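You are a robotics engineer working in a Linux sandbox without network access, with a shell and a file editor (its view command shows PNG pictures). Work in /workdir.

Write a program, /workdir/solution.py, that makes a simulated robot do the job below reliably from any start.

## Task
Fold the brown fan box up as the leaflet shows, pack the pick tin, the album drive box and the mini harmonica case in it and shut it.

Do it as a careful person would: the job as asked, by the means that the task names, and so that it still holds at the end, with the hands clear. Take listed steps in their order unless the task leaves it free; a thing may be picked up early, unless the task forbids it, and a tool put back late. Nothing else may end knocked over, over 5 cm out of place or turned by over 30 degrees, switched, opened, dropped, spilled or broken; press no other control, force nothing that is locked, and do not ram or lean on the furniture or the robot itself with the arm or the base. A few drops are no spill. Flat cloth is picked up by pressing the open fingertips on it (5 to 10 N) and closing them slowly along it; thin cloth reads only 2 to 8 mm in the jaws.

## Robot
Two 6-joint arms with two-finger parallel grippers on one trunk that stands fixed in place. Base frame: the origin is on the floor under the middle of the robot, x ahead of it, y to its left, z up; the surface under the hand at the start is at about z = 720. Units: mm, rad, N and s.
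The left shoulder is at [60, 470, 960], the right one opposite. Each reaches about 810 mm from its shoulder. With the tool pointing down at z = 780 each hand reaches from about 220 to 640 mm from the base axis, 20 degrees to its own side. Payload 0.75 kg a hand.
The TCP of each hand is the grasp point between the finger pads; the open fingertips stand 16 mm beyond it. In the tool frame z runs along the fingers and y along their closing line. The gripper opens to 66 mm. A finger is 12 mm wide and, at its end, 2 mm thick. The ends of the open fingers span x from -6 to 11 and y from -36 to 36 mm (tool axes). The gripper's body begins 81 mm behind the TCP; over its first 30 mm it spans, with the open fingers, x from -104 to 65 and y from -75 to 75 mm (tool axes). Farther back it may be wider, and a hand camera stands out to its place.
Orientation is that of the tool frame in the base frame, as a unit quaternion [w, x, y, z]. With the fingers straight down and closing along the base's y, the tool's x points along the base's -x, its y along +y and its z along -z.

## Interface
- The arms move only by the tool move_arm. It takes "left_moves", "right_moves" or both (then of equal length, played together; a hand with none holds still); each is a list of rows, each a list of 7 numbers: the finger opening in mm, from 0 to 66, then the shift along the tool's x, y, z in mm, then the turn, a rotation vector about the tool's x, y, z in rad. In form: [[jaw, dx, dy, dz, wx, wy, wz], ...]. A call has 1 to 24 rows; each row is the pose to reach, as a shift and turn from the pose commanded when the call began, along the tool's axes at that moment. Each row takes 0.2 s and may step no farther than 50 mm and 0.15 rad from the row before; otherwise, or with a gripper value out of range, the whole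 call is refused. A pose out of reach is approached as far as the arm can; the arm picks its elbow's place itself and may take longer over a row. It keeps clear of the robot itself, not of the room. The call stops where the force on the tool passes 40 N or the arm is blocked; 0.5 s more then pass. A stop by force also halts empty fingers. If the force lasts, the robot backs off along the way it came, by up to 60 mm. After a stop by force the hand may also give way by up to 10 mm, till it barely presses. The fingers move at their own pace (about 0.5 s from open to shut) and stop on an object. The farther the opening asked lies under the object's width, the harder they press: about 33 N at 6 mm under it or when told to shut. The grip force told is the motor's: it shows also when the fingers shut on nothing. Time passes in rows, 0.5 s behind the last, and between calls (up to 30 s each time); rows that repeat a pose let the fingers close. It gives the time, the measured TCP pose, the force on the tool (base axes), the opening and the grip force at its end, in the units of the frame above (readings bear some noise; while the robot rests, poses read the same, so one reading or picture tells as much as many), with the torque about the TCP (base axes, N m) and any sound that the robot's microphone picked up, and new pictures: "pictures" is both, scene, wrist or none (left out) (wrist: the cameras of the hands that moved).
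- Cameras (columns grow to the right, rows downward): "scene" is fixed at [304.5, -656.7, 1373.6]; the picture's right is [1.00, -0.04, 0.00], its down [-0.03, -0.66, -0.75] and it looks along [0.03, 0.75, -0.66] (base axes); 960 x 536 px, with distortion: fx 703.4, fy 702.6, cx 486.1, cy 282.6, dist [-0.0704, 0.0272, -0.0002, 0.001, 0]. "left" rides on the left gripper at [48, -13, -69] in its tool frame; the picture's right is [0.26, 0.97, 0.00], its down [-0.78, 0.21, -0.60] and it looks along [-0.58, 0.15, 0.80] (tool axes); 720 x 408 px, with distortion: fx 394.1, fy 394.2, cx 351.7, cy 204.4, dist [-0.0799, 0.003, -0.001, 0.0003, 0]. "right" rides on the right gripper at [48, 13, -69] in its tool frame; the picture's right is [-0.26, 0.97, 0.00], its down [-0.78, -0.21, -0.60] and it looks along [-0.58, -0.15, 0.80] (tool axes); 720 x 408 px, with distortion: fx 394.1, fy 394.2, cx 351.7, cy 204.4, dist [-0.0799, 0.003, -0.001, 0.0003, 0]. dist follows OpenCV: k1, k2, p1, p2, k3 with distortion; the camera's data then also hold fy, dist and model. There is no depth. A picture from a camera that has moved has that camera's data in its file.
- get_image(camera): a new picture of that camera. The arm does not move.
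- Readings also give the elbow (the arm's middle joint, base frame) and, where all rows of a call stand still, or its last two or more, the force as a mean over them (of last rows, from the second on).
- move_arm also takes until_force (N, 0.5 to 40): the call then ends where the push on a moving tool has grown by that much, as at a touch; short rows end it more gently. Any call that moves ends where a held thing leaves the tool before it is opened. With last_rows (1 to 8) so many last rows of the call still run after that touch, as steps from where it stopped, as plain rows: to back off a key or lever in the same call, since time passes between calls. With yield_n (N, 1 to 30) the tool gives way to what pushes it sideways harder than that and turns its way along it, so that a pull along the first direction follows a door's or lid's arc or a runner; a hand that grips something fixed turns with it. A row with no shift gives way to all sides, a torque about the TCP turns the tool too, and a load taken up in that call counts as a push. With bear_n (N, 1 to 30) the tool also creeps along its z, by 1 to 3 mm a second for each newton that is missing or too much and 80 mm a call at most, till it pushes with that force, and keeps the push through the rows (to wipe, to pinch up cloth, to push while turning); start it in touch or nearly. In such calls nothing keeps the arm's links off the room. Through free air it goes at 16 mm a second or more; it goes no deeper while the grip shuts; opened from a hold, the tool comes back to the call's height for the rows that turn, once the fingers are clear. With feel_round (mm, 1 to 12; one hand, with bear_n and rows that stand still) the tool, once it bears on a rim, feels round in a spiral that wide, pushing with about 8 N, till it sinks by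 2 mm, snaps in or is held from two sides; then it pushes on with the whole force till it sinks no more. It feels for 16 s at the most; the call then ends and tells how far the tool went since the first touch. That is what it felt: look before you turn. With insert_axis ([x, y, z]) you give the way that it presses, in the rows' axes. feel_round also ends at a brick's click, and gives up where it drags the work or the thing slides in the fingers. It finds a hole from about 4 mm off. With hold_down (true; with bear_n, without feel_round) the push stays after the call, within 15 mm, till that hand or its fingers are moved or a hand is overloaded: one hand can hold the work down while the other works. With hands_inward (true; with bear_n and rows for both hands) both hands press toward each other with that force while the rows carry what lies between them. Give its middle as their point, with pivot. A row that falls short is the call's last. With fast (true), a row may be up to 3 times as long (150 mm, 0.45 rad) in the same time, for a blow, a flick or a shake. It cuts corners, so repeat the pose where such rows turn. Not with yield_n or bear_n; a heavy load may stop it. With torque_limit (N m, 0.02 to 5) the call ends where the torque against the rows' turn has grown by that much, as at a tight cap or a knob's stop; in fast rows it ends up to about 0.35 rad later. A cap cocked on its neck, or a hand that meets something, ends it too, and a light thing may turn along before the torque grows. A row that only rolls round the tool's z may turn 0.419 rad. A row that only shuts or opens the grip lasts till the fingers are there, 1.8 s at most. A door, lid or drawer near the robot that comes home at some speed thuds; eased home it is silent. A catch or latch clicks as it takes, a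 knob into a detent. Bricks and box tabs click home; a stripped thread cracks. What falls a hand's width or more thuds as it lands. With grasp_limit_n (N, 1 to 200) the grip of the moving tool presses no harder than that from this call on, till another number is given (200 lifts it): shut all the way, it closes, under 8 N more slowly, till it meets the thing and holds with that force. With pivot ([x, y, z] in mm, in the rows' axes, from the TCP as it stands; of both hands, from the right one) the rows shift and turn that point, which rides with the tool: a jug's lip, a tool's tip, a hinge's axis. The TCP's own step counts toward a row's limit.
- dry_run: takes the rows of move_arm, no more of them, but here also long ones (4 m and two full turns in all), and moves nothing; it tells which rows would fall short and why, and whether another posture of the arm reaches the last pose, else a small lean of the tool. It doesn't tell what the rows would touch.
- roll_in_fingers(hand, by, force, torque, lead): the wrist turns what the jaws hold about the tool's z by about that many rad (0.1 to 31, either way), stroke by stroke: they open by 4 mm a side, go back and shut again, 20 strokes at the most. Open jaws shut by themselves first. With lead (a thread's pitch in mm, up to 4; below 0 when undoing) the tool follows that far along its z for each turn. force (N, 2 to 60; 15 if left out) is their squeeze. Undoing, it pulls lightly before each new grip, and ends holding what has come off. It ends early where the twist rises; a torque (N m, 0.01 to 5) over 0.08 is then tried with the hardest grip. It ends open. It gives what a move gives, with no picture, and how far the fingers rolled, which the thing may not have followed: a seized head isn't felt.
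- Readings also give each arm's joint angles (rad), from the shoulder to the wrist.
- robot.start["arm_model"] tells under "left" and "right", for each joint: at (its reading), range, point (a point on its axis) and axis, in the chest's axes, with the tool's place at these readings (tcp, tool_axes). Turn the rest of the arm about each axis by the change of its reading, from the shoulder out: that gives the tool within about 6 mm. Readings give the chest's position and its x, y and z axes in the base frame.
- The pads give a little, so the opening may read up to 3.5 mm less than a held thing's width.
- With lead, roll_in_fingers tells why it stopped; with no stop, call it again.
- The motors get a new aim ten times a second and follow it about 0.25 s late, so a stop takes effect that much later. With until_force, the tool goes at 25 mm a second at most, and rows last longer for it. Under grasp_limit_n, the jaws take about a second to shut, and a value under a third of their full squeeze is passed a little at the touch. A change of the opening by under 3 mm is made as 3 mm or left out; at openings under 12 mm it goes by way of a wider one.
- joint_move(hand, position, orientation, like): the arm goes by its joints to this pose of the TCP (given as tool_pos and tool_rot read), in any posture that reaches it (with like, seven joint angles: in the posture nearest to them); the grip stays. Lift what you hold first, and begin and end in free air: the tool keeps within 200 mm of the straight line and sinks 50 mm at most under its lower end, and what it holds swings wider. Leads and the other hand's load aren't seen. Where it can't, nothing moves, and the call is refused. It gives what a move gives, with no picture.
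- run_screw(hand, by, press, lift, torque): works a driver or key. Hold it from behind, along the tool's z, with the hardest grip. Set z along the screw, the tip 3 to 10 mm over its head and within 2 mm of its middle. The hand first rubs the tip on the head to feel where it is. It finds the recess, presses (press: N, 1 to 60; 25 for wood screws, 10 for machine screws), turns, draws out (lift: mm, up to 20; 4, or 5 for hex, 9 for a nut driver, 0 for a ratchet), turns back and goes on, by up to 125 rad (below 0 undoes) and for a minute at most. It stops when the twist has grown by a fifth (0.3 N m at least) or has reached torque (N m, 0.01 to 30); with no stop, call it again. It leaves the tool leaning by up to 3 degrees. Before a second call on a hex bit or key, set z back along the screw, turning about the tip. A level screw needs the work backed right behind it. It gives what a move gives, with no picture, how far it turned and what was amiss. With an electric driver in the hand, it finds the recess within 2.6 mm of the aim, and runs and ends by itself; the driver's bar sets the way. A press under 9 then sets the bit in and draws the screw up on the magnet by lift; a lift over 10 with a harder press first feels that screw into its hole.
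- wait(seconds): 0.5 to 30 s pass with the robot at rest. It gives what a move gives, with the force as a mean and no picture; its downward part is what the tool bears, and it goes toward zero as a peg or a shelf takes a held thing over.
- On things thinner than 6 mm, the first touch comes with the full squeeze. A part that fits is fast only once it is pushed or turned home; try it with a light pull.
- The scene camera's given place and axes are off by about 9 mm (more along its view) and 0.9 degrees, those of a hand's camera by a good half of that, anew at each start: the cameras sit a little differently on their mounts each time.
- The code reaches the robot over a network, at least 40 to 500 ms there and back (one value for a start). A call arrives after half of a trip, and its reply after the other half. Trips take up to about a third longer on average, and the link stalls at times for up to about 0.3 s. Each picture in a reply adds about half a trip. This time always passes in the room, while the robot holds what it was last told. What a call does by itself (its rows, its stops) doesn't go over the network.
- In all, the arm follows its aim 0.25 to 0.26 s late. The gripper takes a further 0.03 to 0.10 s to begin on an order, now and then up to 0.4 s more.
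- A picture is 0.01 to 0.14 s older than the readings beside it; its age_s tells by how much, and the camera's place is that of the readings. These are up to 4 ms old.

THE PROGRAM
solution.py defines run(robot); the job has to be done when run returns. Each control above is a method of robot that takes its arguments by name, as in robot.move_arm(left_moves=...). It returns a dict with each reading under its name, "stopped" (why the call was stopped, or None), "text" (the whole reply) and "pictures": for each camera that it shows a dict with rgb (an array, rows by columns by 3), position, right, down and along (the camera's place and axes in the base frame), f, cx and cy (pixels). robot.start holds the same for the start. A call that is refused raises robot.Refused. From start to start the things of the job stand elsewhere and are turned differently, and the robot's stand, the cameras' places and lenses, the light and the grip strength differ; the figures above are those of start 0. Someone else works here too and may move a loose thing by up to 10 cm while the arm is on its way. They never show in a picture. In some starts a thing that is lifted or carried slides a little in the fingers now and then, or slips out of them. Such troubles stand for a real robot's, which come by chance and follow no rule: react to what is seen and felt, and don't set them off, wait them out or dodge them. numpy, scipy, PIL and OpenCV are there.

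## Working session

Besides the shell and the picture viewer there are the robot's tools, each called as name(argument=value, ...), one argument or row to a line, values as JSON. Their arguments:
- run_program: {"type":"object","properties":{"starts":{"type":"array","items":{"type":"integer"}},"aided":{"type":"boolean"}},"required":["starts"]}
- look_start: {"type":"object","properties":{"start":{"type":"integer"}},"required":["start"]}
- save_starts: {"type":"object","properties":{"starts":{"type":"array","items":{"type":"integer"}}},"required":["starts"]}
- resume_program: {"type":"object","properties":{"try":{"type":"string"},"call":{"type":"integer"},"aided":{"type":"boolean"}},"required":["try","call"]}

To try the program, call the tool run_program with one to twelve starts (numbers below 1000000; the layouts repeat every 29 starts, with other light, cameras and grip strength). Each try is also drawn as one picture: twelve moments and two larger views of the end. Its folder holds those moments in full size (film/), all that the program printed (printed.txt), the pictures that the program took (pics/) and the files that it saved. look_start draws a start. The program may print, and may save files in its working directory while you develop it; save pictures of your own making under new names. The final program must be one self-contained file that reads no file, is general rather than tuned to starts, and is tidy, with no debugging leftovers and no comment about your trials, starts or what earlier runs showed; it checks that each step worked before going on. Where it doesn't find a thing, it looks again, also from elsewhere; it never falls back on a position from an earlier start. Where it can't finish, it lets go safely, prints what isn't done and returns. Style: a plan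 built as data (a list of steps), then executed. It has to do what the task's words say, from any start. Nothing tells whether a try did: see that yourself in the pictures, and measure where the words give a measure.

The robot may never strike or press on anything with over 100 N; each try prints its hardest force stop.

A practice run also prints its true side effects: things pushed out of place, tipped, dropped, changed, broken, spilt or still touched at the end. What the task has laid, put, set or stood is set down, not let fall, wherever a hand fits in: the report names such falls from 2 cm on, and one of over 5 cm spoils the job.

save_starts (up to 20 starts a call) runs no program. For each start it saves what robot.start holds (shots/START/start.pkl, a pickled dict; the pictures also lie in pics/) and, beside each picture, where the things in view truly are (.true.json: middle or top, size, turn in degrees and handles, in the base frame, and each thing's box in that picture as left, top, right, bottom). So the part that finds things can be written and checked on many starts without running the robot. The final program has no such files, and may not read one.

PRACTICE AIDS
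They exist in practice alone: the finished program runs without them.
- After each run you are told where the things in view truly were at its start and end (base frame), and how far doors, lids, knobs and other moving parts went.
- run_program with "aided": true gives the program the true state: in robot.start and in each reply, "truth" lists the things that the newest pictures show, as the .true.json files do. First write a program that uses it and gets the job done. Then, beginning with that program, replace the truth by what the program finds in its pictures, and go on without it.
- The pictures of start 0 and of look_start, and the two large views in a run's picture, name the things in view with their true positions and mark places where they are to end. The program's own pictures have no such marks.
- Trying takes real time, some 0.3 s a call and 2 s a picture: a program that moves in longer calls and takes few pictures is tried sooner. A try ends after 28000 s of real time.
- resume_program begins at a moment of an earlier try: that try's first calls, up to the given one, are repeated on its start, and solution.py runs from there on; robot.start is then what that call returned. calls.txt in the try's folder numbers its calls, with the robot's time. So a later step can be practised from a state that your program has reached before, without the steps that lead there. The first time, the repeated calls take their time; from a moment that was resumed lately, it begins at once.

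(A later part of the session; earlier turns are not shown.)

```bash
cd /workdir && wc -l src/*.py dev/*.py solution.py && cat src/a_geom.py src/b_box.py
```

```text
   139 src/a_geom.py
    91 src/b_box.py
   400 src/c_vis.py
   160 src/d_move.py
   694 src/e_job.py
    23 src/z_plan.py
    14 dev/an1.py
    18 dev/an2.py
    23 dev/an3.py
    36 dev/cal1.py
    15 dev/cal2.py
     4 dev/core.py
    17 dev/d1.py
     9 dev/d2.py
    11 dev/d3.py
    86 dev/dbg.py
    29 dev/dry.py
    16 dev/e1.py
    25 dev/e2.py
    42 dev/e3.py
    21 dev/e4.py
    20 dev/e5.py
    27 dev/e6.py
    25 dev/e7.py
    46 dev/e8.py
    45 dev/e9.py
    18 dev/f1.py
    24 dev/f2.py
    33 dev/f3.py
    31 dev/f4.py
    42 dev/f5.py
    21 dev/fing.py
    28 dev/fing2.py
    58 dev/fit0.py
    26 dev/g1.py
    31 dev/g2.py
    13 dev/h1.py
    13 dev/idn.py
    19 dev/it0.py
    14 dev/it1.py
     7 dev/it2.py
    16 dev/it3.py
     5 dev/it4.py
    13 dev/it5.py
     6 dev/k1.py
     7 dev/k2.py
    14 dev/k3.py
    16 dev/kept.py
    20 dev/kin.py
    24 dev/lay.py
    12 dev/lg.py
    57 dev/lib0.py
    13 dev/mk.py
    10 dev/mont.py
    17 dev/t1.py
     7 dev/tab.py
    11 dev/templ.py
    14 dev/top.py
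     8 dev/v1.py
    18 dev/vis0.py
  1609 solution.py
  4311 total
import re
from collections import namedtuple

import cv2
import numpy as np
from scipy.spatial.transform import Rotation

HANDS = ("left", "right")
SIDE = {"left": -1, "right": 1}
TABLE = 720.0
EX, EY, EZ = np.eye(3)


class Failed(Exception):
    """A step could not be done."""


# ---------------------------------------------------------------- geometry

def vec(*v):
    return np.array(v, float)


def unit(v):
    return np.asarray(v, float) / np.linalg.norm(v)


def sind(a):
    return np.sin(np.radians(a))


def cosd(a):
    return np.cos(np.radians(a))


def turn(rotvec):
    return cv2.Rodrigues(np.asarray(rotvec, float))[0]


def turn_of(R):
    return Rotation.from_matrix(R).as_rotvec()


def rot_y(a):
    c, s = np.cos(a), np.sin(a)
    return np.array([[c, 0, s], [0, 1, 0], [-s, 0, c]])


def rot_z(a):
    c, s = np.cos(a), np.sin(a)
    return np.array([[c, -s, 0], [s, c, 0], [0, 0, 1]])


def pose(R=np.eye(3), p=(0, 0, 0)):
    T = np.eye(4)
    T[:3, :3], T[:3, 3] = R, p
    return T


def inverse(T):
    return pose(T[:3, :3].T, -T[:3, :3].T @ T[:3, 3])


def apply(T, points):
    return np.asarray(points, float) @ T[:3, :3].T + T[:3, 3]


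def nudge(x):
    """The pose for a small turn x[:3] and shift x[3:]."""
    return pose(turn(x[:3]), x[3:6])


def about(point, axis, degrees):
    R = turn(unit(axis) * np.radians(degrees))
    return pose(R, point - R @ point)


def aim(z, y):
    """Tool axes with the fingers along z, closing as nearly along y as can be."""
    z = unit(z)
    y = unit(np.asarray(y, float) - z * (z @ y))
    return np.c_[np.cross(y, z), y, z]


def between(A, B, u):
    R = A[:3, :3] @ turn(turn_of(A[:3, :3].T @ B[:3, :3]) * u)
    return pose(R, A[:3, 3] + (B[:3, 3] - A[:3, 3]) * u)


# -------------------------------------------------------------- kinematics

UPPER_ARM = vec(59.55, 0, 300)
FOREARM = 300.0
HAND = 199.7
REACH = 597.0
Q_LOW = vec(-3.0, -1.78, 0.06, -3.0, -1.8, -3.0)
Q_HIGH = vec(3.0, 1.2, 3.08, 3.0, 2.16, 3.0)
TIP = vec(5.5, 0, 16)


def shoulder(hand):
    return vec(60, -470 * SIDE[hand], 960)


def chain(hand, q):
    """The TCP's pose, and each joint's axis and a point on it."""
    s, S = SIDE[hand], shoulder(hand)
    R1 = rot_z(s * q[0])
    R2 = R1 @ rot_y(q[1])
    R3 = R2 @ rot_y(q[2])
    R4 = R3 @ rot_z(s * q[3])
    R = R4 @ rot_y(q[4]) @ rot_z(s * q[5])
    E = S + R2 @ UPPER_ARM
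    W = E + R3[:, 2] * FOREARM
    axes = np.array([s * EZ, R1[:, 1], R1[:, 1], s * R3[:, 2], R4[:, 1], s * R[:, 2]])
    return pose(R, W + R[:, 2] * HAND), axes, np.array([S, S, E, W, W, W])


def joints_for(hand, T, reach=REACH):
    """Elbow-up joint angles for a TCP pose; None where it is out of reach."""
    s = SIDE[hand]
    d = T[:3, 3] - T[:3, 2] * HAND - shoulder(hand)
    far, upper = np.linalg.norm(d), np.linalg.norm(UPPER_ARM)
    if not 170 < far < reach:
        return None
    heading, slope = np.arctan2(d[1], d[0]), np.arccos(d[2] / far)
    a = np.arccos((upper ** 2 + far ** 2 - FOREARM ** 2) / (2 * upper * far))
    b = np.arccos((FOREARM ** 2 + far ** 2 - upper ** 2) / (2 * FOREARM * far))
    q2 = slope - a - np.arctan2(UPPER_ARM[0], UPPER_ARM[2])
    M = (rot_z(heading) @ rot_y(slope + b)).T @ T[:3, :3]
    q = vec(s * heading, q2, slope + b - q2, s * np.arctan2(M[1, 2], M[0, 2]),
            np.arccos(np.clip(M[2, 2], -1, 1)), s * np.arctan2(M[2, 1], -M[2, 0]))
    return q if np.all(q > Q_LOW) and np.all(q < Q_HIGH) else None


def read_joints(reply, hand):
    return np.array(reply[hand + "_joint angles"], float)[[0, 1, 3, 4, 5, 6]]


# ----------------------------------------------------------------- the box
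# Box frame: origin on the table under the middle of the floor, x to the box's right,
# y toward the lid, z up. Panels are given as they lie in the flat blank.

CARD = 2.2
FLUTES = {"side": 9.65, "front ear": 7.6, "back ear": 7.6}      # mm from dash to dash on the cut edge
BLANK_MIDDLE = vec(0, 56, 0)


def mirrored(half):
    return half + [(-x, y) for x, y in half[::-1]]


def panel_table():
    """name: (parent, point on the crease, the crease's axis, outline)."""
    table = {
        "floor": (None, None, None, mirrored([(86.5, -69), (86.5, 69)])),
        "front": ("floor", (0, -69), -EX, mirrored([(87.2, -117), (87.2, -69)])),
        "top": ("front", (0, -117), -EX, mirrored([(83.4, -124), (83.4, -117)])),
        "inner": ("top", (0, -124), -EX, mirrored(
            [(29.5, -168.5), (31, -171.3), (63, -171.3), (64.3, -168.5), (81.2, -168.5), (83.4, -124)])),
        "back": ("floor", (0, 69), EX, mirrored([(86, 69), (86, 117)])),
        "lid": ("back", (0, 117), EX, mirrored([(82, 117), (82, 122.3), (83, 239.1), (83, 245.4)])),
        "flap": ("lid", (0, 245.4), EX, mirrored([(77.4, 245.4), (66, 285)])),
    }
    pairs = {
        "side": ("floor", (86.5, 0), -EY, [(86.5, -65.7), (134.5, -65.7), (134.5, 65.7), (86.5, 65.7)]),
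        "front ear": ("side", (0, -65.7), -EX,
                      [(89.4, -124.3), (123.1, -124.3), (133, -104.3), (133, -65.7), (89.4, -65.7)]),
        "back ear": ("side", (0, 65.7), EX, [(89.4, 65.7), (133, 65.7), (133, 100.5), (123, 120), (89.4, 120)]),
        "wing": ("lid", (82, 0), -EY, [(82, 122.3), (90, 124.3), (98, 129.7), (106, 138.6), (114, 150.6),
                                       (122.5, 166.3), (122.5, 223.1), (83, 239.1)]),
    }
    for s, mark in ((1, "+"), (-1, "-")):
        for name, (parent, (x, y), axis, outline) in pairs.items():
            table[name + mark] = (parent + mark if parent in pairs else parent, (s * x, y),
                                  axis * (1, s, 1), [(s * x, y) for x, y in outline[::s]])
    return table


PANELS = panel_table()
CREASES = [name for name in PANELS if name != "floor"]


def panel_poses(angles):
    """Where each panel is in the box frame, for the creases' angles in degrees."""
    poses = {"floor": np.eye(4)}
    for name, angle in zip(CREASES, angles):
        parent, point, axis, _ = PANELS[name]
        poses[name] = poses[parent] @ about(vec(*point, CARD / 2), axis, angle)
    return np.array(list(poses.values()))


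def placed(poses, panels, points):
    """Points of the flat blank, each moved with its panel."""
    return np.einsum("nij,nj->ni", poses[panels, :3, :3], points) + poses[panels, :3, 3]


def edge_samples(step=3.0):
    """Points along the panels' outlines: panel, place and outward normal."""
    out = []
    for index, (*_, outline) in enumerate(PANELS.values()):
        corners = np.array(outline, float)
        for a, b in zip(corners, np.roll(corners, -1, 0)):
            length = np.linalg.norm(b - a)
            d, count = (b - a) / length, int((length - 3) / step)
            out += [(index, *(a + d * u), 0, d[1], -d[0], 0) for u in 1.5 + (length - 3) * (np.arange(count) + 0.5) / max(count, 1)]
    out = np.array(out)
    return out[:, 0].astype(int), out[:, 1:4], out[:, 4:]


def face_samples(step=19.0):
    """Points spread over the panels: panel and place."""
    grid = [(x, y) for x in np.arange(-6.5, 7) * step for y in np.arange(-162, 285, step)]
    out = np.array([(index, x, y, CARD) for index, (*_, outline) in enumerate(PANELS.values()) for x, y in grid
                    if cv2.pointPolygonTest(np.array(outline, np.float32), (x, y), False) > 0])
    return out[:, 0].astype(int), out[:, 1:]


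def fluted_edge(crease):
    """Points along a panel's outermost edge, where the flutes show as dark dashes; in three lines side by side."""
    corners = np.array(PANELS[crease][3])
    (x, first), (_, last) = corners[np.abs(corners[:, 0]) == np.abs(corners[:, 0]).max()]
    return np.array([[(x, y, z) for y in np.arange(min(first, last), max(first, last))] for z in (0.4, 1.6, 2.8)])


EDGE_PANEL, EDGE_POINT, EDGE_NORMAL = edge_samples()
FACE_PANEL, FACE_POINT = face_samples()
SLABS = [np.array([(x, y, z) for x, y in outline for z in (0, CARD)]) for *_, outline in PANELS.values()]
```

```bash
cd /workdir && cat src/c_vis.py
```

```text
# ------------------------------------------------------------------ vision

MOUNT = {"left": pose(turn([-0.5431, -0.4181, 1.2643]), [48.3, -12.9, -69.2]),
         "right": pose(turn([-0.4483, -0.5825, 1.7589]), [48.3, 12.9, -69.2])}


class Picture:
    """A picture with its lens, and the joint readings that go with it."""

    def __init__(self, reply, camera):
        data = reply["pictures"][camera]
        self.camera, self.rgb = camera, np.asarray(data["rgb"])
        self.focal = vec(data["f"], data.get("fy", data["f"]))
        self.centre = vec(data["cx"], data["cy"])
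        self.dist = np.asarray(data.get("dist", np.zeros(5)), float)
        u, _, v = np.linalg.svd(np.c_[data["right"], data["down"], data["along"]])
        self.stated = pose(u @ v, data["position"])
        self.q = read_joints(reply, camera) if camera in HANDS else None
        self.width = reply[camera + "_width"] if camera in HANDS else None
        self.smooth = balanced(cv2.GaussianBlur(self.rgb.astype(np.float32), (0, 0), 0.7))
        self.signs = is_card(self.smooth).astype(np.float32) - is_table(self.smooth)

    def project(self, points):
        """Pixels of points in the camera's frame; those far outside the view land outside the picture."""
        z = np.maximum(points[..., 2], 1e-3)
        x, y = np.clip(points[..., 0] / z, -1.5, 1.5), np.clip(points[..., 1] / z, -1.0, 1.0)
        k1, k2, p1, p2, k3 = self.dist
        r = x * x + y * y
        return np.stack([x * k + 2 * p1 * x * y + p2 * (r + 2 * x * x),
                         y * k + p1 * (r + 2 * y * y) + 2 * p2 * x * y], -1) * self.focal + self.centre

    def sample(self, uv, image=None):
        uv = uv.astype(np.float32)
        return cv2.remap(self.smooth if image is None else image, uv[..., 0], uv[..., 1], cv2.INTER_LINEAR,
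                         borderMode=cv2.BORDER_CONSTANT, borderValue=(np.nan,) * 4)

    def covered(self, poses):
        """A mask of what the panels cover, given their poses in the camera's frame."""
        mask = np.zeros(self.signs.shape, np.float32)
        for T, slab in zip(poses, SLABS):
            corners = apply(T, slab)
            uv = self.project(np.r_[corners, (corners + np.roll(corners, 2, 0)) / 2])
            cv2.fillConvexPoly(mask, cv2.convexHull(np.round(uv * 8).astype(np.int32)), 1.0, shift=3)
        return mask

    def silhouette(self, poses, wanted):
        """The wanted panels' edge samples on the box's silhouette: panels, points, pixels and outward normals."""
        R = poses[EDGE_PANEL, :3, :3]
        under, outward = placed(poses, EDGE_PANEL, EDGE_POINT), np.einsum("nij,nj->ni", R, EDGE_NORMAL)
        uv, n = self.normals(under, np.cross(outward, R[:, :, 2]), outward)
        over = self.project(under + R[:, :, 2] * CARD)
        top = (((over - uv) * n).sum(1) > 0)[:, None]
        uv = np.where(top, over, uv)
        free = (self.sample(uv[:, None] + n[:, None] * vec(2.5, 6)[:, None], self.covered(poses)) < 0.5).all(1)
        free &= wanted[EDGE_PANEL]
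        return EDGE_PANEL[free], (EDGE_POINT + top * EZ * CARD)[free], uv[free], n[free]

    def dashes(self, lines, period):
        """How strongly the flutes show along the best of these lines, whose points are 1 mm apart."""
        red = np.nan_to_num(self.sample(self.project(lines))[..., 0])
        wave = np.exp(2j * np.pi * np.arange(red.shape[1]) / period)
        level = cv2.blur(red, (round(period), 1))
        return (np.abs(((red - level) / np.maximum(level, 50)) @ wave) ** 2).max() / len(wave)

    def normals(self, points, along, outward):
        """Pixels of edge points and the edges' outward normals there; all given in the camera's frame."""
        uv = self.project(points)
        t = self.project(points + along * 0.5) - uv
        n = np.c_[t[:, 1], -t[:, 0]] / (np.linalg.norm(t, axis=1)[:, None] + 1e-9)
        return uv, n * np.sign(((self.project(points + outward * 0.5) - uv) * n).sum(1))[:, None]

    def find_edges(self, uv, n, span, score):
        """The best edge within span pixels along each normal. score rates the colour profiles:
        it is given a function that tells the colours so many pixels outside the candidate."""
        margin = 18
        s = np.arange(-2 * span - margin, 2 * span + margin + 1) * 0.5
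        profile = self.sample(uv[:, None] + n[:, None] * s[None, :, None])
        index = np.arange(margin, len(s) - margin)
        strength, valid = score(lambda px: profile[:, index + int(2 * px)])
        strength = np.nan_to_num(strength)
        rating = np.where(valid, strength, 0) * (1 - 0.3 * (s[index] / span) ** 2)
        best, rows = rating.argmax(1), np.arange(len(uv))
        found = (rating[rows, best] > 10) & (best > 0) & (best < len(index) - 1)
        best = np.clip(best, 1, len(index) - 2)
        a, b, c = (strength[rows, best + k] for k in (-1, 0, 1))
        fine = np.clip(0.5 * (a - c) / np.minimum(a - 2 * b + c, -1e-6), -1, 1)
        return found, uv + n * (s[index][best] + 0.5 * fine)[:, None]


def redness(rgb):
    return np.log((rgb[..., 0] + 4) / (rgb[..., 1] + 4))


def yellowness(rgb):
    return np.log((rgb[..., 1] + 4) / (rgb[..., 2] + 4))


def balanced(rgb):
    """A picture without its camera's colour cast, going by the green of the table."""
    green = rgb[(yellowness(rgb) - redness(rgb) > 0.18) & (redness(rgb) < -0.03) & (yellowness(rgb) > 0) & (rgb[..., 1] > 50)]
    if len(green) < 3000:
        return rgb
    table = np.median(green, 0)
    return rgb * np.exp(np.clip([-0.17 - redness(table), 0, yellowness(table) - 0.15], -0.12, 0.12)).astype(np.float32)


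def is_card(rgb):
    return (redness(rgb) > 0.08) & (rgb[..., 0] > 50) & (np.abs(yellowness(rgb) - 0.3) < 0.2)


def is_table(rgb):
    return (redness(rgb) < -0.08) & (rgb[..., 1] > 36) & (yellowness(rgb) > 0)


def is_yellow(rgb):
    return (rgb[..., 0] > 70) & (redness(rgb) > 0) & (yellowness(rgb) > 0.48)


def is_white(rgb, least):
    return (rgb.min(-1) > least) & (yellowness(rgb) < 0.17) & (np.abs(redness(rgb) - 0.02) < 0.1)


def is_blue(rgb):
    return (rgb[..., 2] > 55) & (yellowness(rgb) < -0.13) & (redness(rgb) < -0.06)


ITEMS = {"pick tin": (60, 42, 17), "album drive box": (75, 36, 18), "mini harmonica case": (80, 30, 21)}  # yellow, white, blue
Item = namedtuple("Item", "pose length width height")


def card_to_table(at):
    inside = np.any([is_card(at(-px)) for px in (2, 4, 6)], 0)
    outside = np.any([is_table(at(px)) for px in (2, 4, 6)], 0)
    return 100 * (redness(at(-1)) - redness(at(1))), inside & outside


def finger_to_card(at):
    return at(1)[..., 0] - at(-1)[..., 0], is_card(at(3)) & (at(-3)[..., 0] < 0.55 * at(3)[..., 0])


def robust_fit(residuals, x, information, centre, scale, steps=3):
    """Gauss-Newton steps on Cauchy-weighted residuals with a Gaussian prior. Gives x and its information."""
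    delta = 1e-3 / np.sqrt(np.diag(information))
    r = residuals(x)
    J = np.array([(residuals(x + d * e) - r) / d for d, e in zip(delta, np.eye(len(x)))]).T
    start, base = x, r
    for _ in range(steps * 3):
        r = base + J @ (x - start)
        w = 0.25 / (scale ** 2 + r ** 2)
        total = information + (J.T * w) @ J
        x = x - np.linalg.solve(total, J.T @ (w * r) + information @ (x - centre))
    return x, total


def finger_outline(width):
    """Points on the fingers' outlines near their tips, with the edges' directions and outward sides."""
    points, along, outward = [], [], []
    for s in (-1, 1):
        near, far = vec(10.5, s * width / 2, 16), vec(0.7, s * width / 2, 16)
        edges = [(far, near - far, EZ, np.linspace(0.15, 0.85, 12)),
                 (far, vec(-0.18, 0, -1), -EX, np.linspace(2, 26, 12)),
                 (near + (0, s * 1.45, 0), vec(0.23, s * 0.29, -1), vec(1, s, 0), np.linspace(3, 22, 10))]
        for origin, direction, side, steps in edges:
            points += [origin + direction * u for u in steps]
            along += [unit(direction)] * len(steps)
            outward += [side] * len(steps)
    return np.array(points), np.array(along), np.array(outward)


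def fit_fingers(pictures):
    """The pose of a hand's camera in the frame of its fingertips, from pictures of the fingers over card."""
    hand = pictures[0].camera
    x, information = np.zeros(6), np.diag(1 / vec(0.012, 0.012, 0.012, 5, 5, 5) ** 2)

    def to_camera(x):
        return inverse(MOUNT[hand] @ nudge(x))

    for span in (70, 50, 30, 16, 8, 4, 3):
        T, seen = to_camera(x), []
        for picture in pictures:
            points, along, outward = finger_outline(picture.width)
            uv, n = picture.normals(apply(T, points), along @ T[:3, :3].T, outward @ T[:3, :3].T)
            found, edge = picture.find_edges(uv, n, span, finger_to_card)
            seen.append((points[found], edge[found], n[found]))
        points, edge, n = (np.concatenate(part) for part in zip(*seen))
        if len(points) < 40:
            return None

        def residuals(x):
            return ((pictures[0].project(apply(to_camera(x), points)) - edge) * n).sum(1)

        x, _ = robust_fit(residuals, x, information, 0, span / 5)
    if np.median(np.abs(residuals(x))) > 1.2:
        return None
    return pose(p=-TIP) @ MOUNT[hand] @ nudge(x)


class Estimate:
    """What is known of the box's place and folds, the arms' joint offsets and the cameras' mounts, with its spread."""
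    BOX, SCENE, FOLDS, SIZE = slice(0, 3), slice(3, 9), slice(45, 59), 59
    ARM = {"left": slice(9, 27), "right": slice(27, 45)}
    ARM_SPREAD = [0.02, 0.025, 0.025, 0.05, 0.04, 0.04] + [0.004] * 3 + [2.5] * 3 + [0.02] * 3 + [5] * 3

    def __init__(self):
        self.x = np.zeros(self.SIZE)
        self.spread = np.diag(np.r_[40, 40, 0.2, [0.012] * 3, [7] * 3, self.ARM_SPREAD * 2, [0.05] * 14] ** 2)
        self.camera_at_tip = {hand: pose(p=-TIP) @ MOUNT[hand] for hand in HANDS}
        self.locked = set()

    def box(self, x=None):
        x = self.x if x is None else x
        return pose(rot_z(x[2]), [x[0], x[1], TABLE])

    def loosen_box(self, shift, degrees):
        """The box may have moved by so much, and what is folded may have given a little."""
        self.spread[self.BOX, self.BOX] += np.diag(vec(shift, shift, np.radians(degrees)) ** 2)
        for crease in CREASES:
            if abs(self.angle(crease)) > 1 and crease not in self.locked:
                self.expect(crease, self.angle(crease), max(self.doubt(crease), 2.5))

    def lock(self, angles):
        """These creases are now held at these angles by other panels."""
        for crease, angle in angles.items():
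            self.expect(crease, angle, 0.7)
            self.locked.add(crease)

    def expect(self, crease, angle, doubt):
        """A crease should now have that angle, give or take doubt."""
        k = self.FOLDS.start + CREASES.index(crease)
        self.spread[k], self.spread[:, k] = 0, 0
        self.x[k], self.spread[k, k] = angle, doubt ** 2

    def angle(self, crease):
        return self.x[self.FOLDS.start + CREASES.index(crease)]

    def doubt(self, crease):
        return np.sqrt(np.diag(self.spread)[self.FOLDS.start + CREASES.index(crease)])

    def sure(self, panel):
        return panel == "floor" or self.doubt(panel) < 6 and self.sure(PANELS[panel][0])

    def arm_terms(self, hand, x=None):
        a = (self.x if x is None else x)[self.ARM[hand]]
        middle = vec(380, 0, TABLE)
        return a[:6], pose(p=middle) @ nudge(a[6:12]) @ pose(p=-middle), MOUNT[hand] @ nudge(a[12:])

    def hand_camera(self, hand, q, x=None):
        offsets, base, mount = self.arm_terms(hand, x)
        return base @ chain(hand, q + offsets)[0] @ mount

    def camera(self, picture, x=None):
        if picture.camera in HANDS:
            return self.hand_camera(picture.camera, picture.q, x)
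        return picture.stated @ nudge((self.x if x is None else x)[self.SCENE])

    def tip(self, hand, q):
        return self.hand_camera(hand, q) @ inverse(self.camera_at_tip[hand])

    def joints(self, hand, tip, reach=REACH):
        offsets, base, mount = self.arm_terms(hand)
        q = joints_for(hand, inverse(base) @ tip @ self.camera_at_tip[hand] @ inverse(mount), reach)
        return None if q is None or np.any(np.abs(q - offsets)[3:] > 3.02) else q - offsets

    def search(self, pictures, reach, swing):
        """The place (x, y, yaw) at which the box covers most card and least table,
        within reach (mm) and swing (degrees) of where it is thought to be."""
        points = placed(panel_poses(self.x[self.FOLDS]), FACE_PANEL, FACE_POINT)
        views = [(picture, inverse(self.camera(picture))) for picture in pictures]

        def best(middle, reach, step, yaw):
            line = np.arange(-reach, reach + 1, step)
            grid = np.array([(middle[0] + a, middle[1] + b, TABLE) for a in line for b in line])
            world = grid[:, None] + points @ rot_z(yaw).T
            score = sum(np.nan_to_num(picture.sample(picture.project(apply(T, world)), picture.signs)).mean(1)
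                        for picture, T in views)
            score -= 1e-4 * np.linalg.norm(grid[:, :2] - self.x[:2], axis=1) + 0.01 * abs(yaw - self.x[2])
            return score.max(), *grid[score.argmax(), :2], yaw

        coarse = sorted(best(self.x, reach, 15, self.x[2] + np.radians(a)) for a in np.arange(-swing, swing + 1, 10))
        return vec(*max(best(found[1:], 20, 4, found[3] + np.radians(a))
                        for found in coarse[-1 - swing // 40:] for a in np.arange(-7.5, 8, 2.5))[1:])

    def fit(self, picture, place):
        """Fit the edges of the panels that are not in doubt, starting with the box at place. Gives the box's
        pose in the camera's frame and takes the fit in; or None where the picture does not bear it out."""
        wobble = vec(0.006, 0.006, 0.004, 0.8, 0.8, 0.8) * (1 if picture.camera in HANDS else 0.1)
        centre = np.r_[self.x, np.zeros(6)]
        information = np.diag(np.r_[np.zeros(self.SIZE), 1 / wobble ** 2])
        information[:self.SIZE, :self.SIZE] = np.linalg.inv(self.spread)
        sure = np.array([self.sure(panel) for panel in PANELS])

        def view(x):
            return inverse(self.camera(picture, x) @ nudge(x[self.SIZE:])) @ self.box(x)

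        def residuals(x):
            moved = placed(view(x) @ panel_poses(x[self.FOLDS]), panels[found], points[found])
            return ((picture.project(moved) - edge[found]) * n[found]).sum(1)

        x = np.r_[place, centre[3:]]
        for span in (24, 16, 10, 6, 4, 3):
            panels, points, uv, n = picture.silhouette(view(x) @ panel_poses(x[self.FOLDS]), sure)
            found, edge = picture.find_edges(uv, n, span, card_to_table) if len(uv) else ([], None)
            if np.sum(found) < 15:
                return None
            x, total = robust_fit(residuals, x, information, centre, span / 5)
        inside, outside = picture.sample(uv[None] + n * vec(-5, 5)[:, None, None], picture.signs)
        agree, against = (np.abs(residuals(x)) < 1.5).sum(), ((inside < -0.5) | (outside > 0.5)).sum()
        surprise = (x - centre) @ information @ (x - centre)
        self.note = f"{picture.camera[0]}{agree}/{against}/{surprise:.0f}"
        if agree < 35 or against > 0.35 * agree or surprise > 60:
            return None
        self.x, self.spread = x[:self.SIZE], np.linalg.inv(total)[:self.SIZE, :self.SIZE]
        return view(x)

    def measure(self, picture, view, crease):
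        """Try a crease at all angles: its panels should cover card, not table, and show flutes at their edge."""
        k, folds = CREASES.index(crease), self.x[self.FOLDS].copy()
        angles, rating = np.arange(-70.0 * ("ear" in crease), 140, 1.5), []
        pixel, period = (view[2, 3] / picture.focal[0]) ** 2, FLUTES.get(crease[:-1])
        for folds[k] in angles:
            poses = view @ panel_poses(folds)
            flutes = picture.dashes(apply(poses[k + 1], fluted_edge(crease)), period) if period else 0
            rating.append(np.vdot(picture.covered(poses), picture.signs - 0.05) * pixel / 60 + 4 * flutes)
        rating = np.array(rating) - 2 * np.log1p(((angles - self.angle(crease)) / self.doubt(crease)) ** 2 / 3)
        best, weights = angles[rating.argmax()], np.exp(rating - rating.max())
        doubt = np.sqrt(np.average((angles - best) ** 2, weights=weights) + 4)
        if doubt < min(12, self.doubt(crease)):
            self.expect(crease, best, doubt)

    def see(self, picture, reach=30, swing=0):
        """Take in a picture if it shows the box about where it is thought to be."""
        view = self.fit(picture, self.search([picture], reach, swing))
        for crease in CREASES:
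            if view is not None and picture.camera in HANDS and self.doubt(crease) >= 6:
                self.measure(picture, view, crease)
        return view is not None

    def find(self, pictures, reach, swing):
        """Search for a box that may be anywhere nearby."""
        before = self.x.copy(), self.spread.copy()
        self.x[self.BOX] = self.search(pictures, reach, swing)
        self.loosen_box(25, 8)
        if any([self.see(picture, 45, 10) for picture in pictures]):
            return True
        self.x, self.spread = before
        return False

    def top_view(self, picture, xs, ys, height=0.0, image=None):
        """A picture's colours, or an image made from it, on a level grid; rows go with x."""
        grid = np.stack(np.broadcast_arrays(xs[:, None], ys[None], TABLE + height), -1)
        return picture.sample(picture.project(apply(inverse(self.camera(picture)), grid)), image)

    def room(self, pictures):
        """The free table round the flat blank: least y, greatest y and greatest x."""
        xs, ys = np.arange(210, 680, 3.0), np.arange(-450, 660, 3.0)
        free = np.any([is_table(self.top_view(picture, xs, ys)) for picture in pictures], 0).astype(np.uint8)
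        for slab in SLABS:
            corners = (apply(self.box(), slab)[:, 1::-1] - (ys[0], xs[0])) / 3
            cv2.fillConvexPoly(free, cv2.convexHull(np.round(corners).astype(np.int32)), 1)
        taken = cv2.morphologyEx(1 - free, cv2.MORPH_OPEN, np.ones((11, 11), np.uint8)) > 0
        lane, middle = taken[(xs > 230) & (xs < 520)].any(0), apply(self.box(), BLANK_MIDDLE)[1]
        low, high = ys[lane & (ys < middle)].max(initial=ys[0]), ys[lane & (ys > middle)].min(initial=ys[-1])
        ahead = taken[:, (ys > low + 80) & (ys < high - 80)].any(1)
        return low, high, xs[ahead & (xs > 500)].min(initial=xs[-1])



    def footprints(self, picture, white):
        """The rectangles (corners x, y) on which bright or coloured things stand, each with the share that every
        item's colour has of it. A footprint is what an outline covers at the height of both its foot and its top."""
        camera, rgb = self.camera(picture)[:3, 3], picture.smooth
        xs, ys = camera[0] + np.arange(-280.0, 280), camera[1] + np.arange(-280.0, 280)
        layers = np.dstack([is_yellow(rgb), is_white(rgb, white), is_blue(rgb)]).astype(np.float32)
        solid = cv2.morphologyEx(cv2.morphologyEx(layers.max(2), cv2.MORPH_OPEN, np.ones((2, 2))), cv2.MORPH_CLOSE, np.ones((7, 7)))
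        foot, top = (self.top_view(picture, xs, ys, z, solid) > 0.5 for z in (8, 22))
        colours = np.nan_to_num(self.top_view(picture, xs, ys, 22, layers))
        for outline in cv2.findContours((foot & top).astype(np.uint8), cv2.RETR_EXTERNAL, cv2.CHAIN_APPROX_SIMPLE)[0]:
            if 700 < cv2.contourArea(cv2.convexHull(outline)) < 4500:
                corners = cv2.boxPoints(cv2.minAreaRect(outline))
                inside = cv2.fillPoly(np.zeros(top.shape, np.uint8), [np.round(corners).astype(np.int32)], 1) > 0
                yield corners[:, ::-1] + (xs[0], ys[0]), colours[inside].mean(0)

    def find_items(self, picture):
        """The items that lie in full view, flat or on their sides."""
        found = []
        for white in (90, 135, 190):
            for corners, shares in self.footprints(picture, white):
                short, long = sorted((corners[1] - corners[0], corners[2] - corners[1]), key=np.linalg.norm)
                T = pose(rot_z(np.arctan2(long[1], long[0]) % np.pi), (*corners.mean(0), TABLE + 4))
                for share, (name, (length, *across)) in zip(shares, ITEMS.items()):
                    for (width, height), rarity in ((across, 0), (across[::-1], 1)):
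                        misfit = abs(np.linalg.norm(long) + 1 - length) / 5 + abs(np.linalg.norm(short) + 1 - width) / 3
                        if misfit < 3.2 and share > 0.04 and share + 0.4 * shares[1] > 0.25:
                            found.append((misfit + rarity - 3 * share, name, Item(T, length, width, height)))
        items = {}
        for _, name, item in sorted(found, key=lambda each: each[0]):
            if name not in items and all(np.linalg.norm((item.pose - other.pose)[:3, 3]) > 15 for other in items.values()):
                items[name] = item
        return items
```

```bash
cd /workdir && cat src/d_move.py src/z_plan.py dev/k3.py dev/mk.py
```

```text
# ------------------------------------------------------------------ motion

STIFFNESS = vec(43, 265, 227, 78, 37, 10.4) * 1000      # N mm per rad
FRICTION = vec(0.002, 0.015, 0.007, 0.002, 0.002, 0.002)  # rad by which a moving joint trails


def sag(q):
    """How far gravity pulls each joint off its command."""
    upper, fore = np.sin(q[1] + 0.196), np.sin(q[1] + q[2])
    return vec(0, 0.015 * upper + 0.0105 * fore, 0.0088 * fore, 0, 0, 0)


def quaternion(R):
    x, y, z, w = Rotation.from_matrix(R).as_quat()
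    return [float(w), float(x), float(y), float(z)]


class Way:
    """A waypoint: the fingertips' pose, the opening, the force that they are to exert, the least force
    with which they are to press on the table besides, and mm per row on the way."""

    def __init__(self, tip, jaw=None, push=(0, 0, 0), pace=25.0, press=0.0):
        self.tip, self.jaw, self.push, self.pace = tip, jaw, np.r_[push, press].astype(float), pace


class Arm:
    """One arm's commanded state."""

    def __init__(self, name, reply):
        self.name, self.jaw, self.push = name, 66.0, np.zeros(4)
        self.restart(reply)

    def restart(self, reply):
        """The robot now aims at the pose that it reads."""
        self.command = self.command_after_stop(reply)
        self.push = np.zeros(4)
        self.q = self.loaded = read_joints(reply, self.name)
        self.drag = np.zeros(6)
        self.trim = np.zeros(6)

    def command_after_stop(self, reply):
        """A stop makes the robot aim at the pose it had then; unless it leans on the table it has sagged since."""
        q = read_joints(reply, self.name)
        return chain(self.name, q - sag(q) * 0.6 * (self.push[3] < 5))[0]

    def find_command(self, reply):
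        """Work out what the robot aims at from where the free arm has come to rest."""
        q = read_joints(reply, self.name)
        self.command = chain(self.name, q - sag(q) + FRICTION * self.drag)[0]

    def command_for(self, q, push):
        """The TCP command that brings the soft joints to q while they exert push."""
        T, axes, points = chain(self.name, q)
        loaded = q + np.cross(axes, apply(T, TIP) - points) @ (push[:3] - EZ * push[3]) / STIFFNESS
        self.drag = np.clip(self.drag + (loaded - self.loaded) / 0.003, -1, 1)
        if push[3] > 0.5:
            self.drag[1:3] = 1, 0
        self.q, self.loaded, self.push = q, loaded, push
        self.q_command = loaded - sag(q) + FRICTION * self.drag + self.trim
        return chain(self.name, self.q_command)[0]


class Rig:
    """The robot, moved in true coordinates."""

    def __init__(self, robot):
        self.robot, self.reply = robot, robot.start
        self.known, self.clicks = Estimate(), 0
        self.arms = {hand: Arm(hand, robot.start) for hand in HANDS}

    def tip(self, hand):
        """Where the fingertips are."""
        return self.known.tip(hand, read_joints(self.reply, hand))

    def goal(self, hand):
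        """Where the fingertips were told to be."""
        return self.known.tip(hand, self.arms[hand].q)

    def swing(self, hand, q):
        """Go by the joints, through free air."""
        arm = self.arms[hand]
        arm.trim = np.zeros(6)
        before = dict(vars(arm))
        arm.command = arm.command_for(q, np.zeros(4))
        try:
            self.reply = self.robot.joint_move(
                hand=hand, position=arm.command[:3, 3].tolist(), orientation=quaternion(arm.command[:3, :3]),
                like=np.insert(q, 2, 0).tolist())
        except self.robot.Refused as refusal:
            vars(arm).update(before)
            raise Failed(f"the {hand} arm would not go: {refusal}") from None
        if self.reply["stopped"]:
            for each in self.arms.values():
                each.restart(self.reply)
            raise Failed(f"the {hand} arm was stopped: {self.reply['stopped']}")

    def steps(self, hand, ways):
        """Rows (joints, opening, push) along straight lines through the waypoints."""
        arm = self.arms[hand]
        at, q, jaw, push, rows = self.goal(hand), arm.q, arm.jaw, arm.push, []
        for way in ways:
            angle = np.linalg.norm(turn_of(at[:3, :3].T @ way.tip[:3, :3]))
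            length = np.linalg.norm(way.tip[:3, 3] - at[:3, 3])
            count = int(max(length / way.pace, angle / min(0.13, way.pace * 0.015), 0.5) + 0.999)
            end_jaw = jaw if way.jaw is None else way.jaw
            for u in np.arange(1, count + 1) / count:
                q = self.known.joints(hand, between(at, way.tip, u))
                if q is None:
                    raise Failed(f"the {hand} hand cannot reach {np.round(way.tip[:3, 3])}")
                rows.append((q, jaw + (end_jaw - jaw) * u, push + (way.push - push) * u))
            at, jaw, push = way.tip, end_jaw, way.push
        return rows

    def play(self, rows, pictures="none", kneading=False, **options):
        """Play rows (joints, opening, push) of one hand or both. While kneading, card may leave the grip."""
        count = max(len(r) for r in rows.values())
        queue = [{hand: (self.arms[hand].command_for(mine[i][0], mine[i][2]), mine[i][1]) if i < len(mine) else None
                  for hand, mine in rows.items()} for i in range(count)]
        while queue:
            queue = self.subdivided(queue)
            moves = {}
            for hand in rows:
                arm, back = self.arms[hand], inverse(self.arms[hand].command)
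                part = [row[hand] for row in queue[:24]]
                moves[hand + "_moves"] = [[float(jaw), *(back @ T)[:3, 3].tolist(), *turn_of((back @ T)[:3, :3]).tolist()]
                                          for T, jaw in part]
                arm.command, arm.jaw = part[-1]
            self.reply = self.robot.move_arm(pictures=pictures if len(queue) <= 24 else "none", **moves, **options)
            self.clicks += str(self.reply.get("heard")).count("click")
            trouble = self.reply["stopped"] or ("out of reach" if "out of reach" in self.reply["text"] else None)
            done = 24
            if trouble and kneading and "left the tool" in trouble:
                done = int(re.search(r"row (\d+)", trouble).group(1))
                queue += queue[-1:] * (done == len(queue))
                for hand, arm in self.arms.items():
                    arm.command = arm.command_after_stop(self.reply)
                    if hand not in rows:
                        arm.restart(self.reply)
            elif trouble:
                for arm in self.arms.values():
                    arm.restart(self.reply)
                raise Failed(f"the arm was stopped: {trouble}")
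            queue = queue[done:]

    def subdivided(self, queue):
        """The rows of commands with more between them where a step would be too long."""
        last, out = {hand: (self.arms[hand].command, self.arms[hand].jaw) for hand in queue[0]}, []
        for row in queue:
            row = {hand: entry or last[hand] for hand, entry in row.items()}
            steps = [inverse(last[hand][0]) @ T for hand, (T, _) in row.items()]
            parts = 1 + int(max(max(np.linalg.norm(d[:3, 3]) / 48, np.linalg.norm(turn_of(d[:3, :3])) / 0.145) for d in steps))
            out += [{hand: (between(last[hand][0], T, (k + 1) / parts), jaw) for hand, (T, jaw) in row.items()}
                    for k in range(parts)]
            last = row
        return out

    def move(self, pictures="none", **ways):
        self.play({hand: self.steps(hand, mine) for hand, mine in ways.items()}, pictures)




PLAN = [
    ("find the flat box", Job.survey),
    ("turn it square to the robot", Job.place_blank),
    ("fold up the left side", Job.fold_side, "-"),
    ("fold up the right side", Job.fold_side, "+"),
    ("turn in the left back ear", Job.fold_ear, "back", "-"),
    ("turn in the right back ear", Job.fold_ear, "back", "+"),
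    ("turn in the left front ear", Job.fold_ear, "front", "-"),
    ("turn in the right front ear", Job.fold_ear, "front", "+"),
    ("bend up the inner wall", Job.lip_front),
    ("raise the front wall", Job.raise_front),
    ("roll it over the ears", Job.roll_front),
    ("lock its tabs", Job.lock_front),
    ("fold the right wing", Job.crease_wing, "+"),
    ("fold the left wing", Job.crease_wing, "-"),
    ("fold the flap", Job.crease_flap),
    ("raise the back wall", Job.raise_back),
    *((f"pack the {name}", Job.pack, name) for name in ITEMS),
    ("shut the lid", Job.shut),
    ("bring the hands clear", Job.withdraw),
]

SH=dict(zip([p[0] for p in PLAN],'survey place s- s+ be- be+ fe- fe+ lip front roll lock w+ w- flap back tin album harm shut clear'.split()))
def mk(p):
    def f(g):
        for k in range(3):
            try:
                p[1](g,*p[2:])
                if p[1] is Job.survey: print('room',g.low,g.high,g.ahead)
                return
            except Failed as e:
                print('!! FAILED',SH[p[0]],e); g.withdraw()
        raise SystemExit
    return SH[p[0]],f
def run(robot): dev(robot,[mk(p) for p in PLAN[:UPTO and list(SH.values()).index(UPTO)+1]])
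#!/usr/bin/env python3
# mk.py experiment.py [calNN.pkl | RUN step [as_step]]
import os,sys,glob,pickle,zlib,base64,py_compile
a=sys.argv[1:]; st={}
if len(a)==2: st={'cal':pickle.load(open('/workdir/dev/'+a[1],'rb'))}
elif len(a)>2:
    d=glob.glob(f'/workdir/runs/{a[1]}*')[0]; st=pickle.loads(pickle.load(open(d+'/states.pkl','rb'))[a[2]])
    if len(a)>3: st['step']=a[3]
    print('resume',d.split('/')[-1],'call',st['n'])
s=''.join(open(f).read() for f in sorted(glob.glob('/workdir/src/[a-z]_*.py')))+open('/workdir/dev/dbg.py').read()
s+="UPTO=%r; VERBOSE=%r\n"%(os.environ.get('UPTO'),bool(os.environ.get('V')))
s+="STATE='%s'\n"%base64.b64encode(zlib.compress(pickle.dumps(st))).decode()+open('/workdir/dev/'+a[0]).read()
open('/workdir/solution.py','w').write(s); py_compile.compile('/workdir/solution.py',doraise=True)
```

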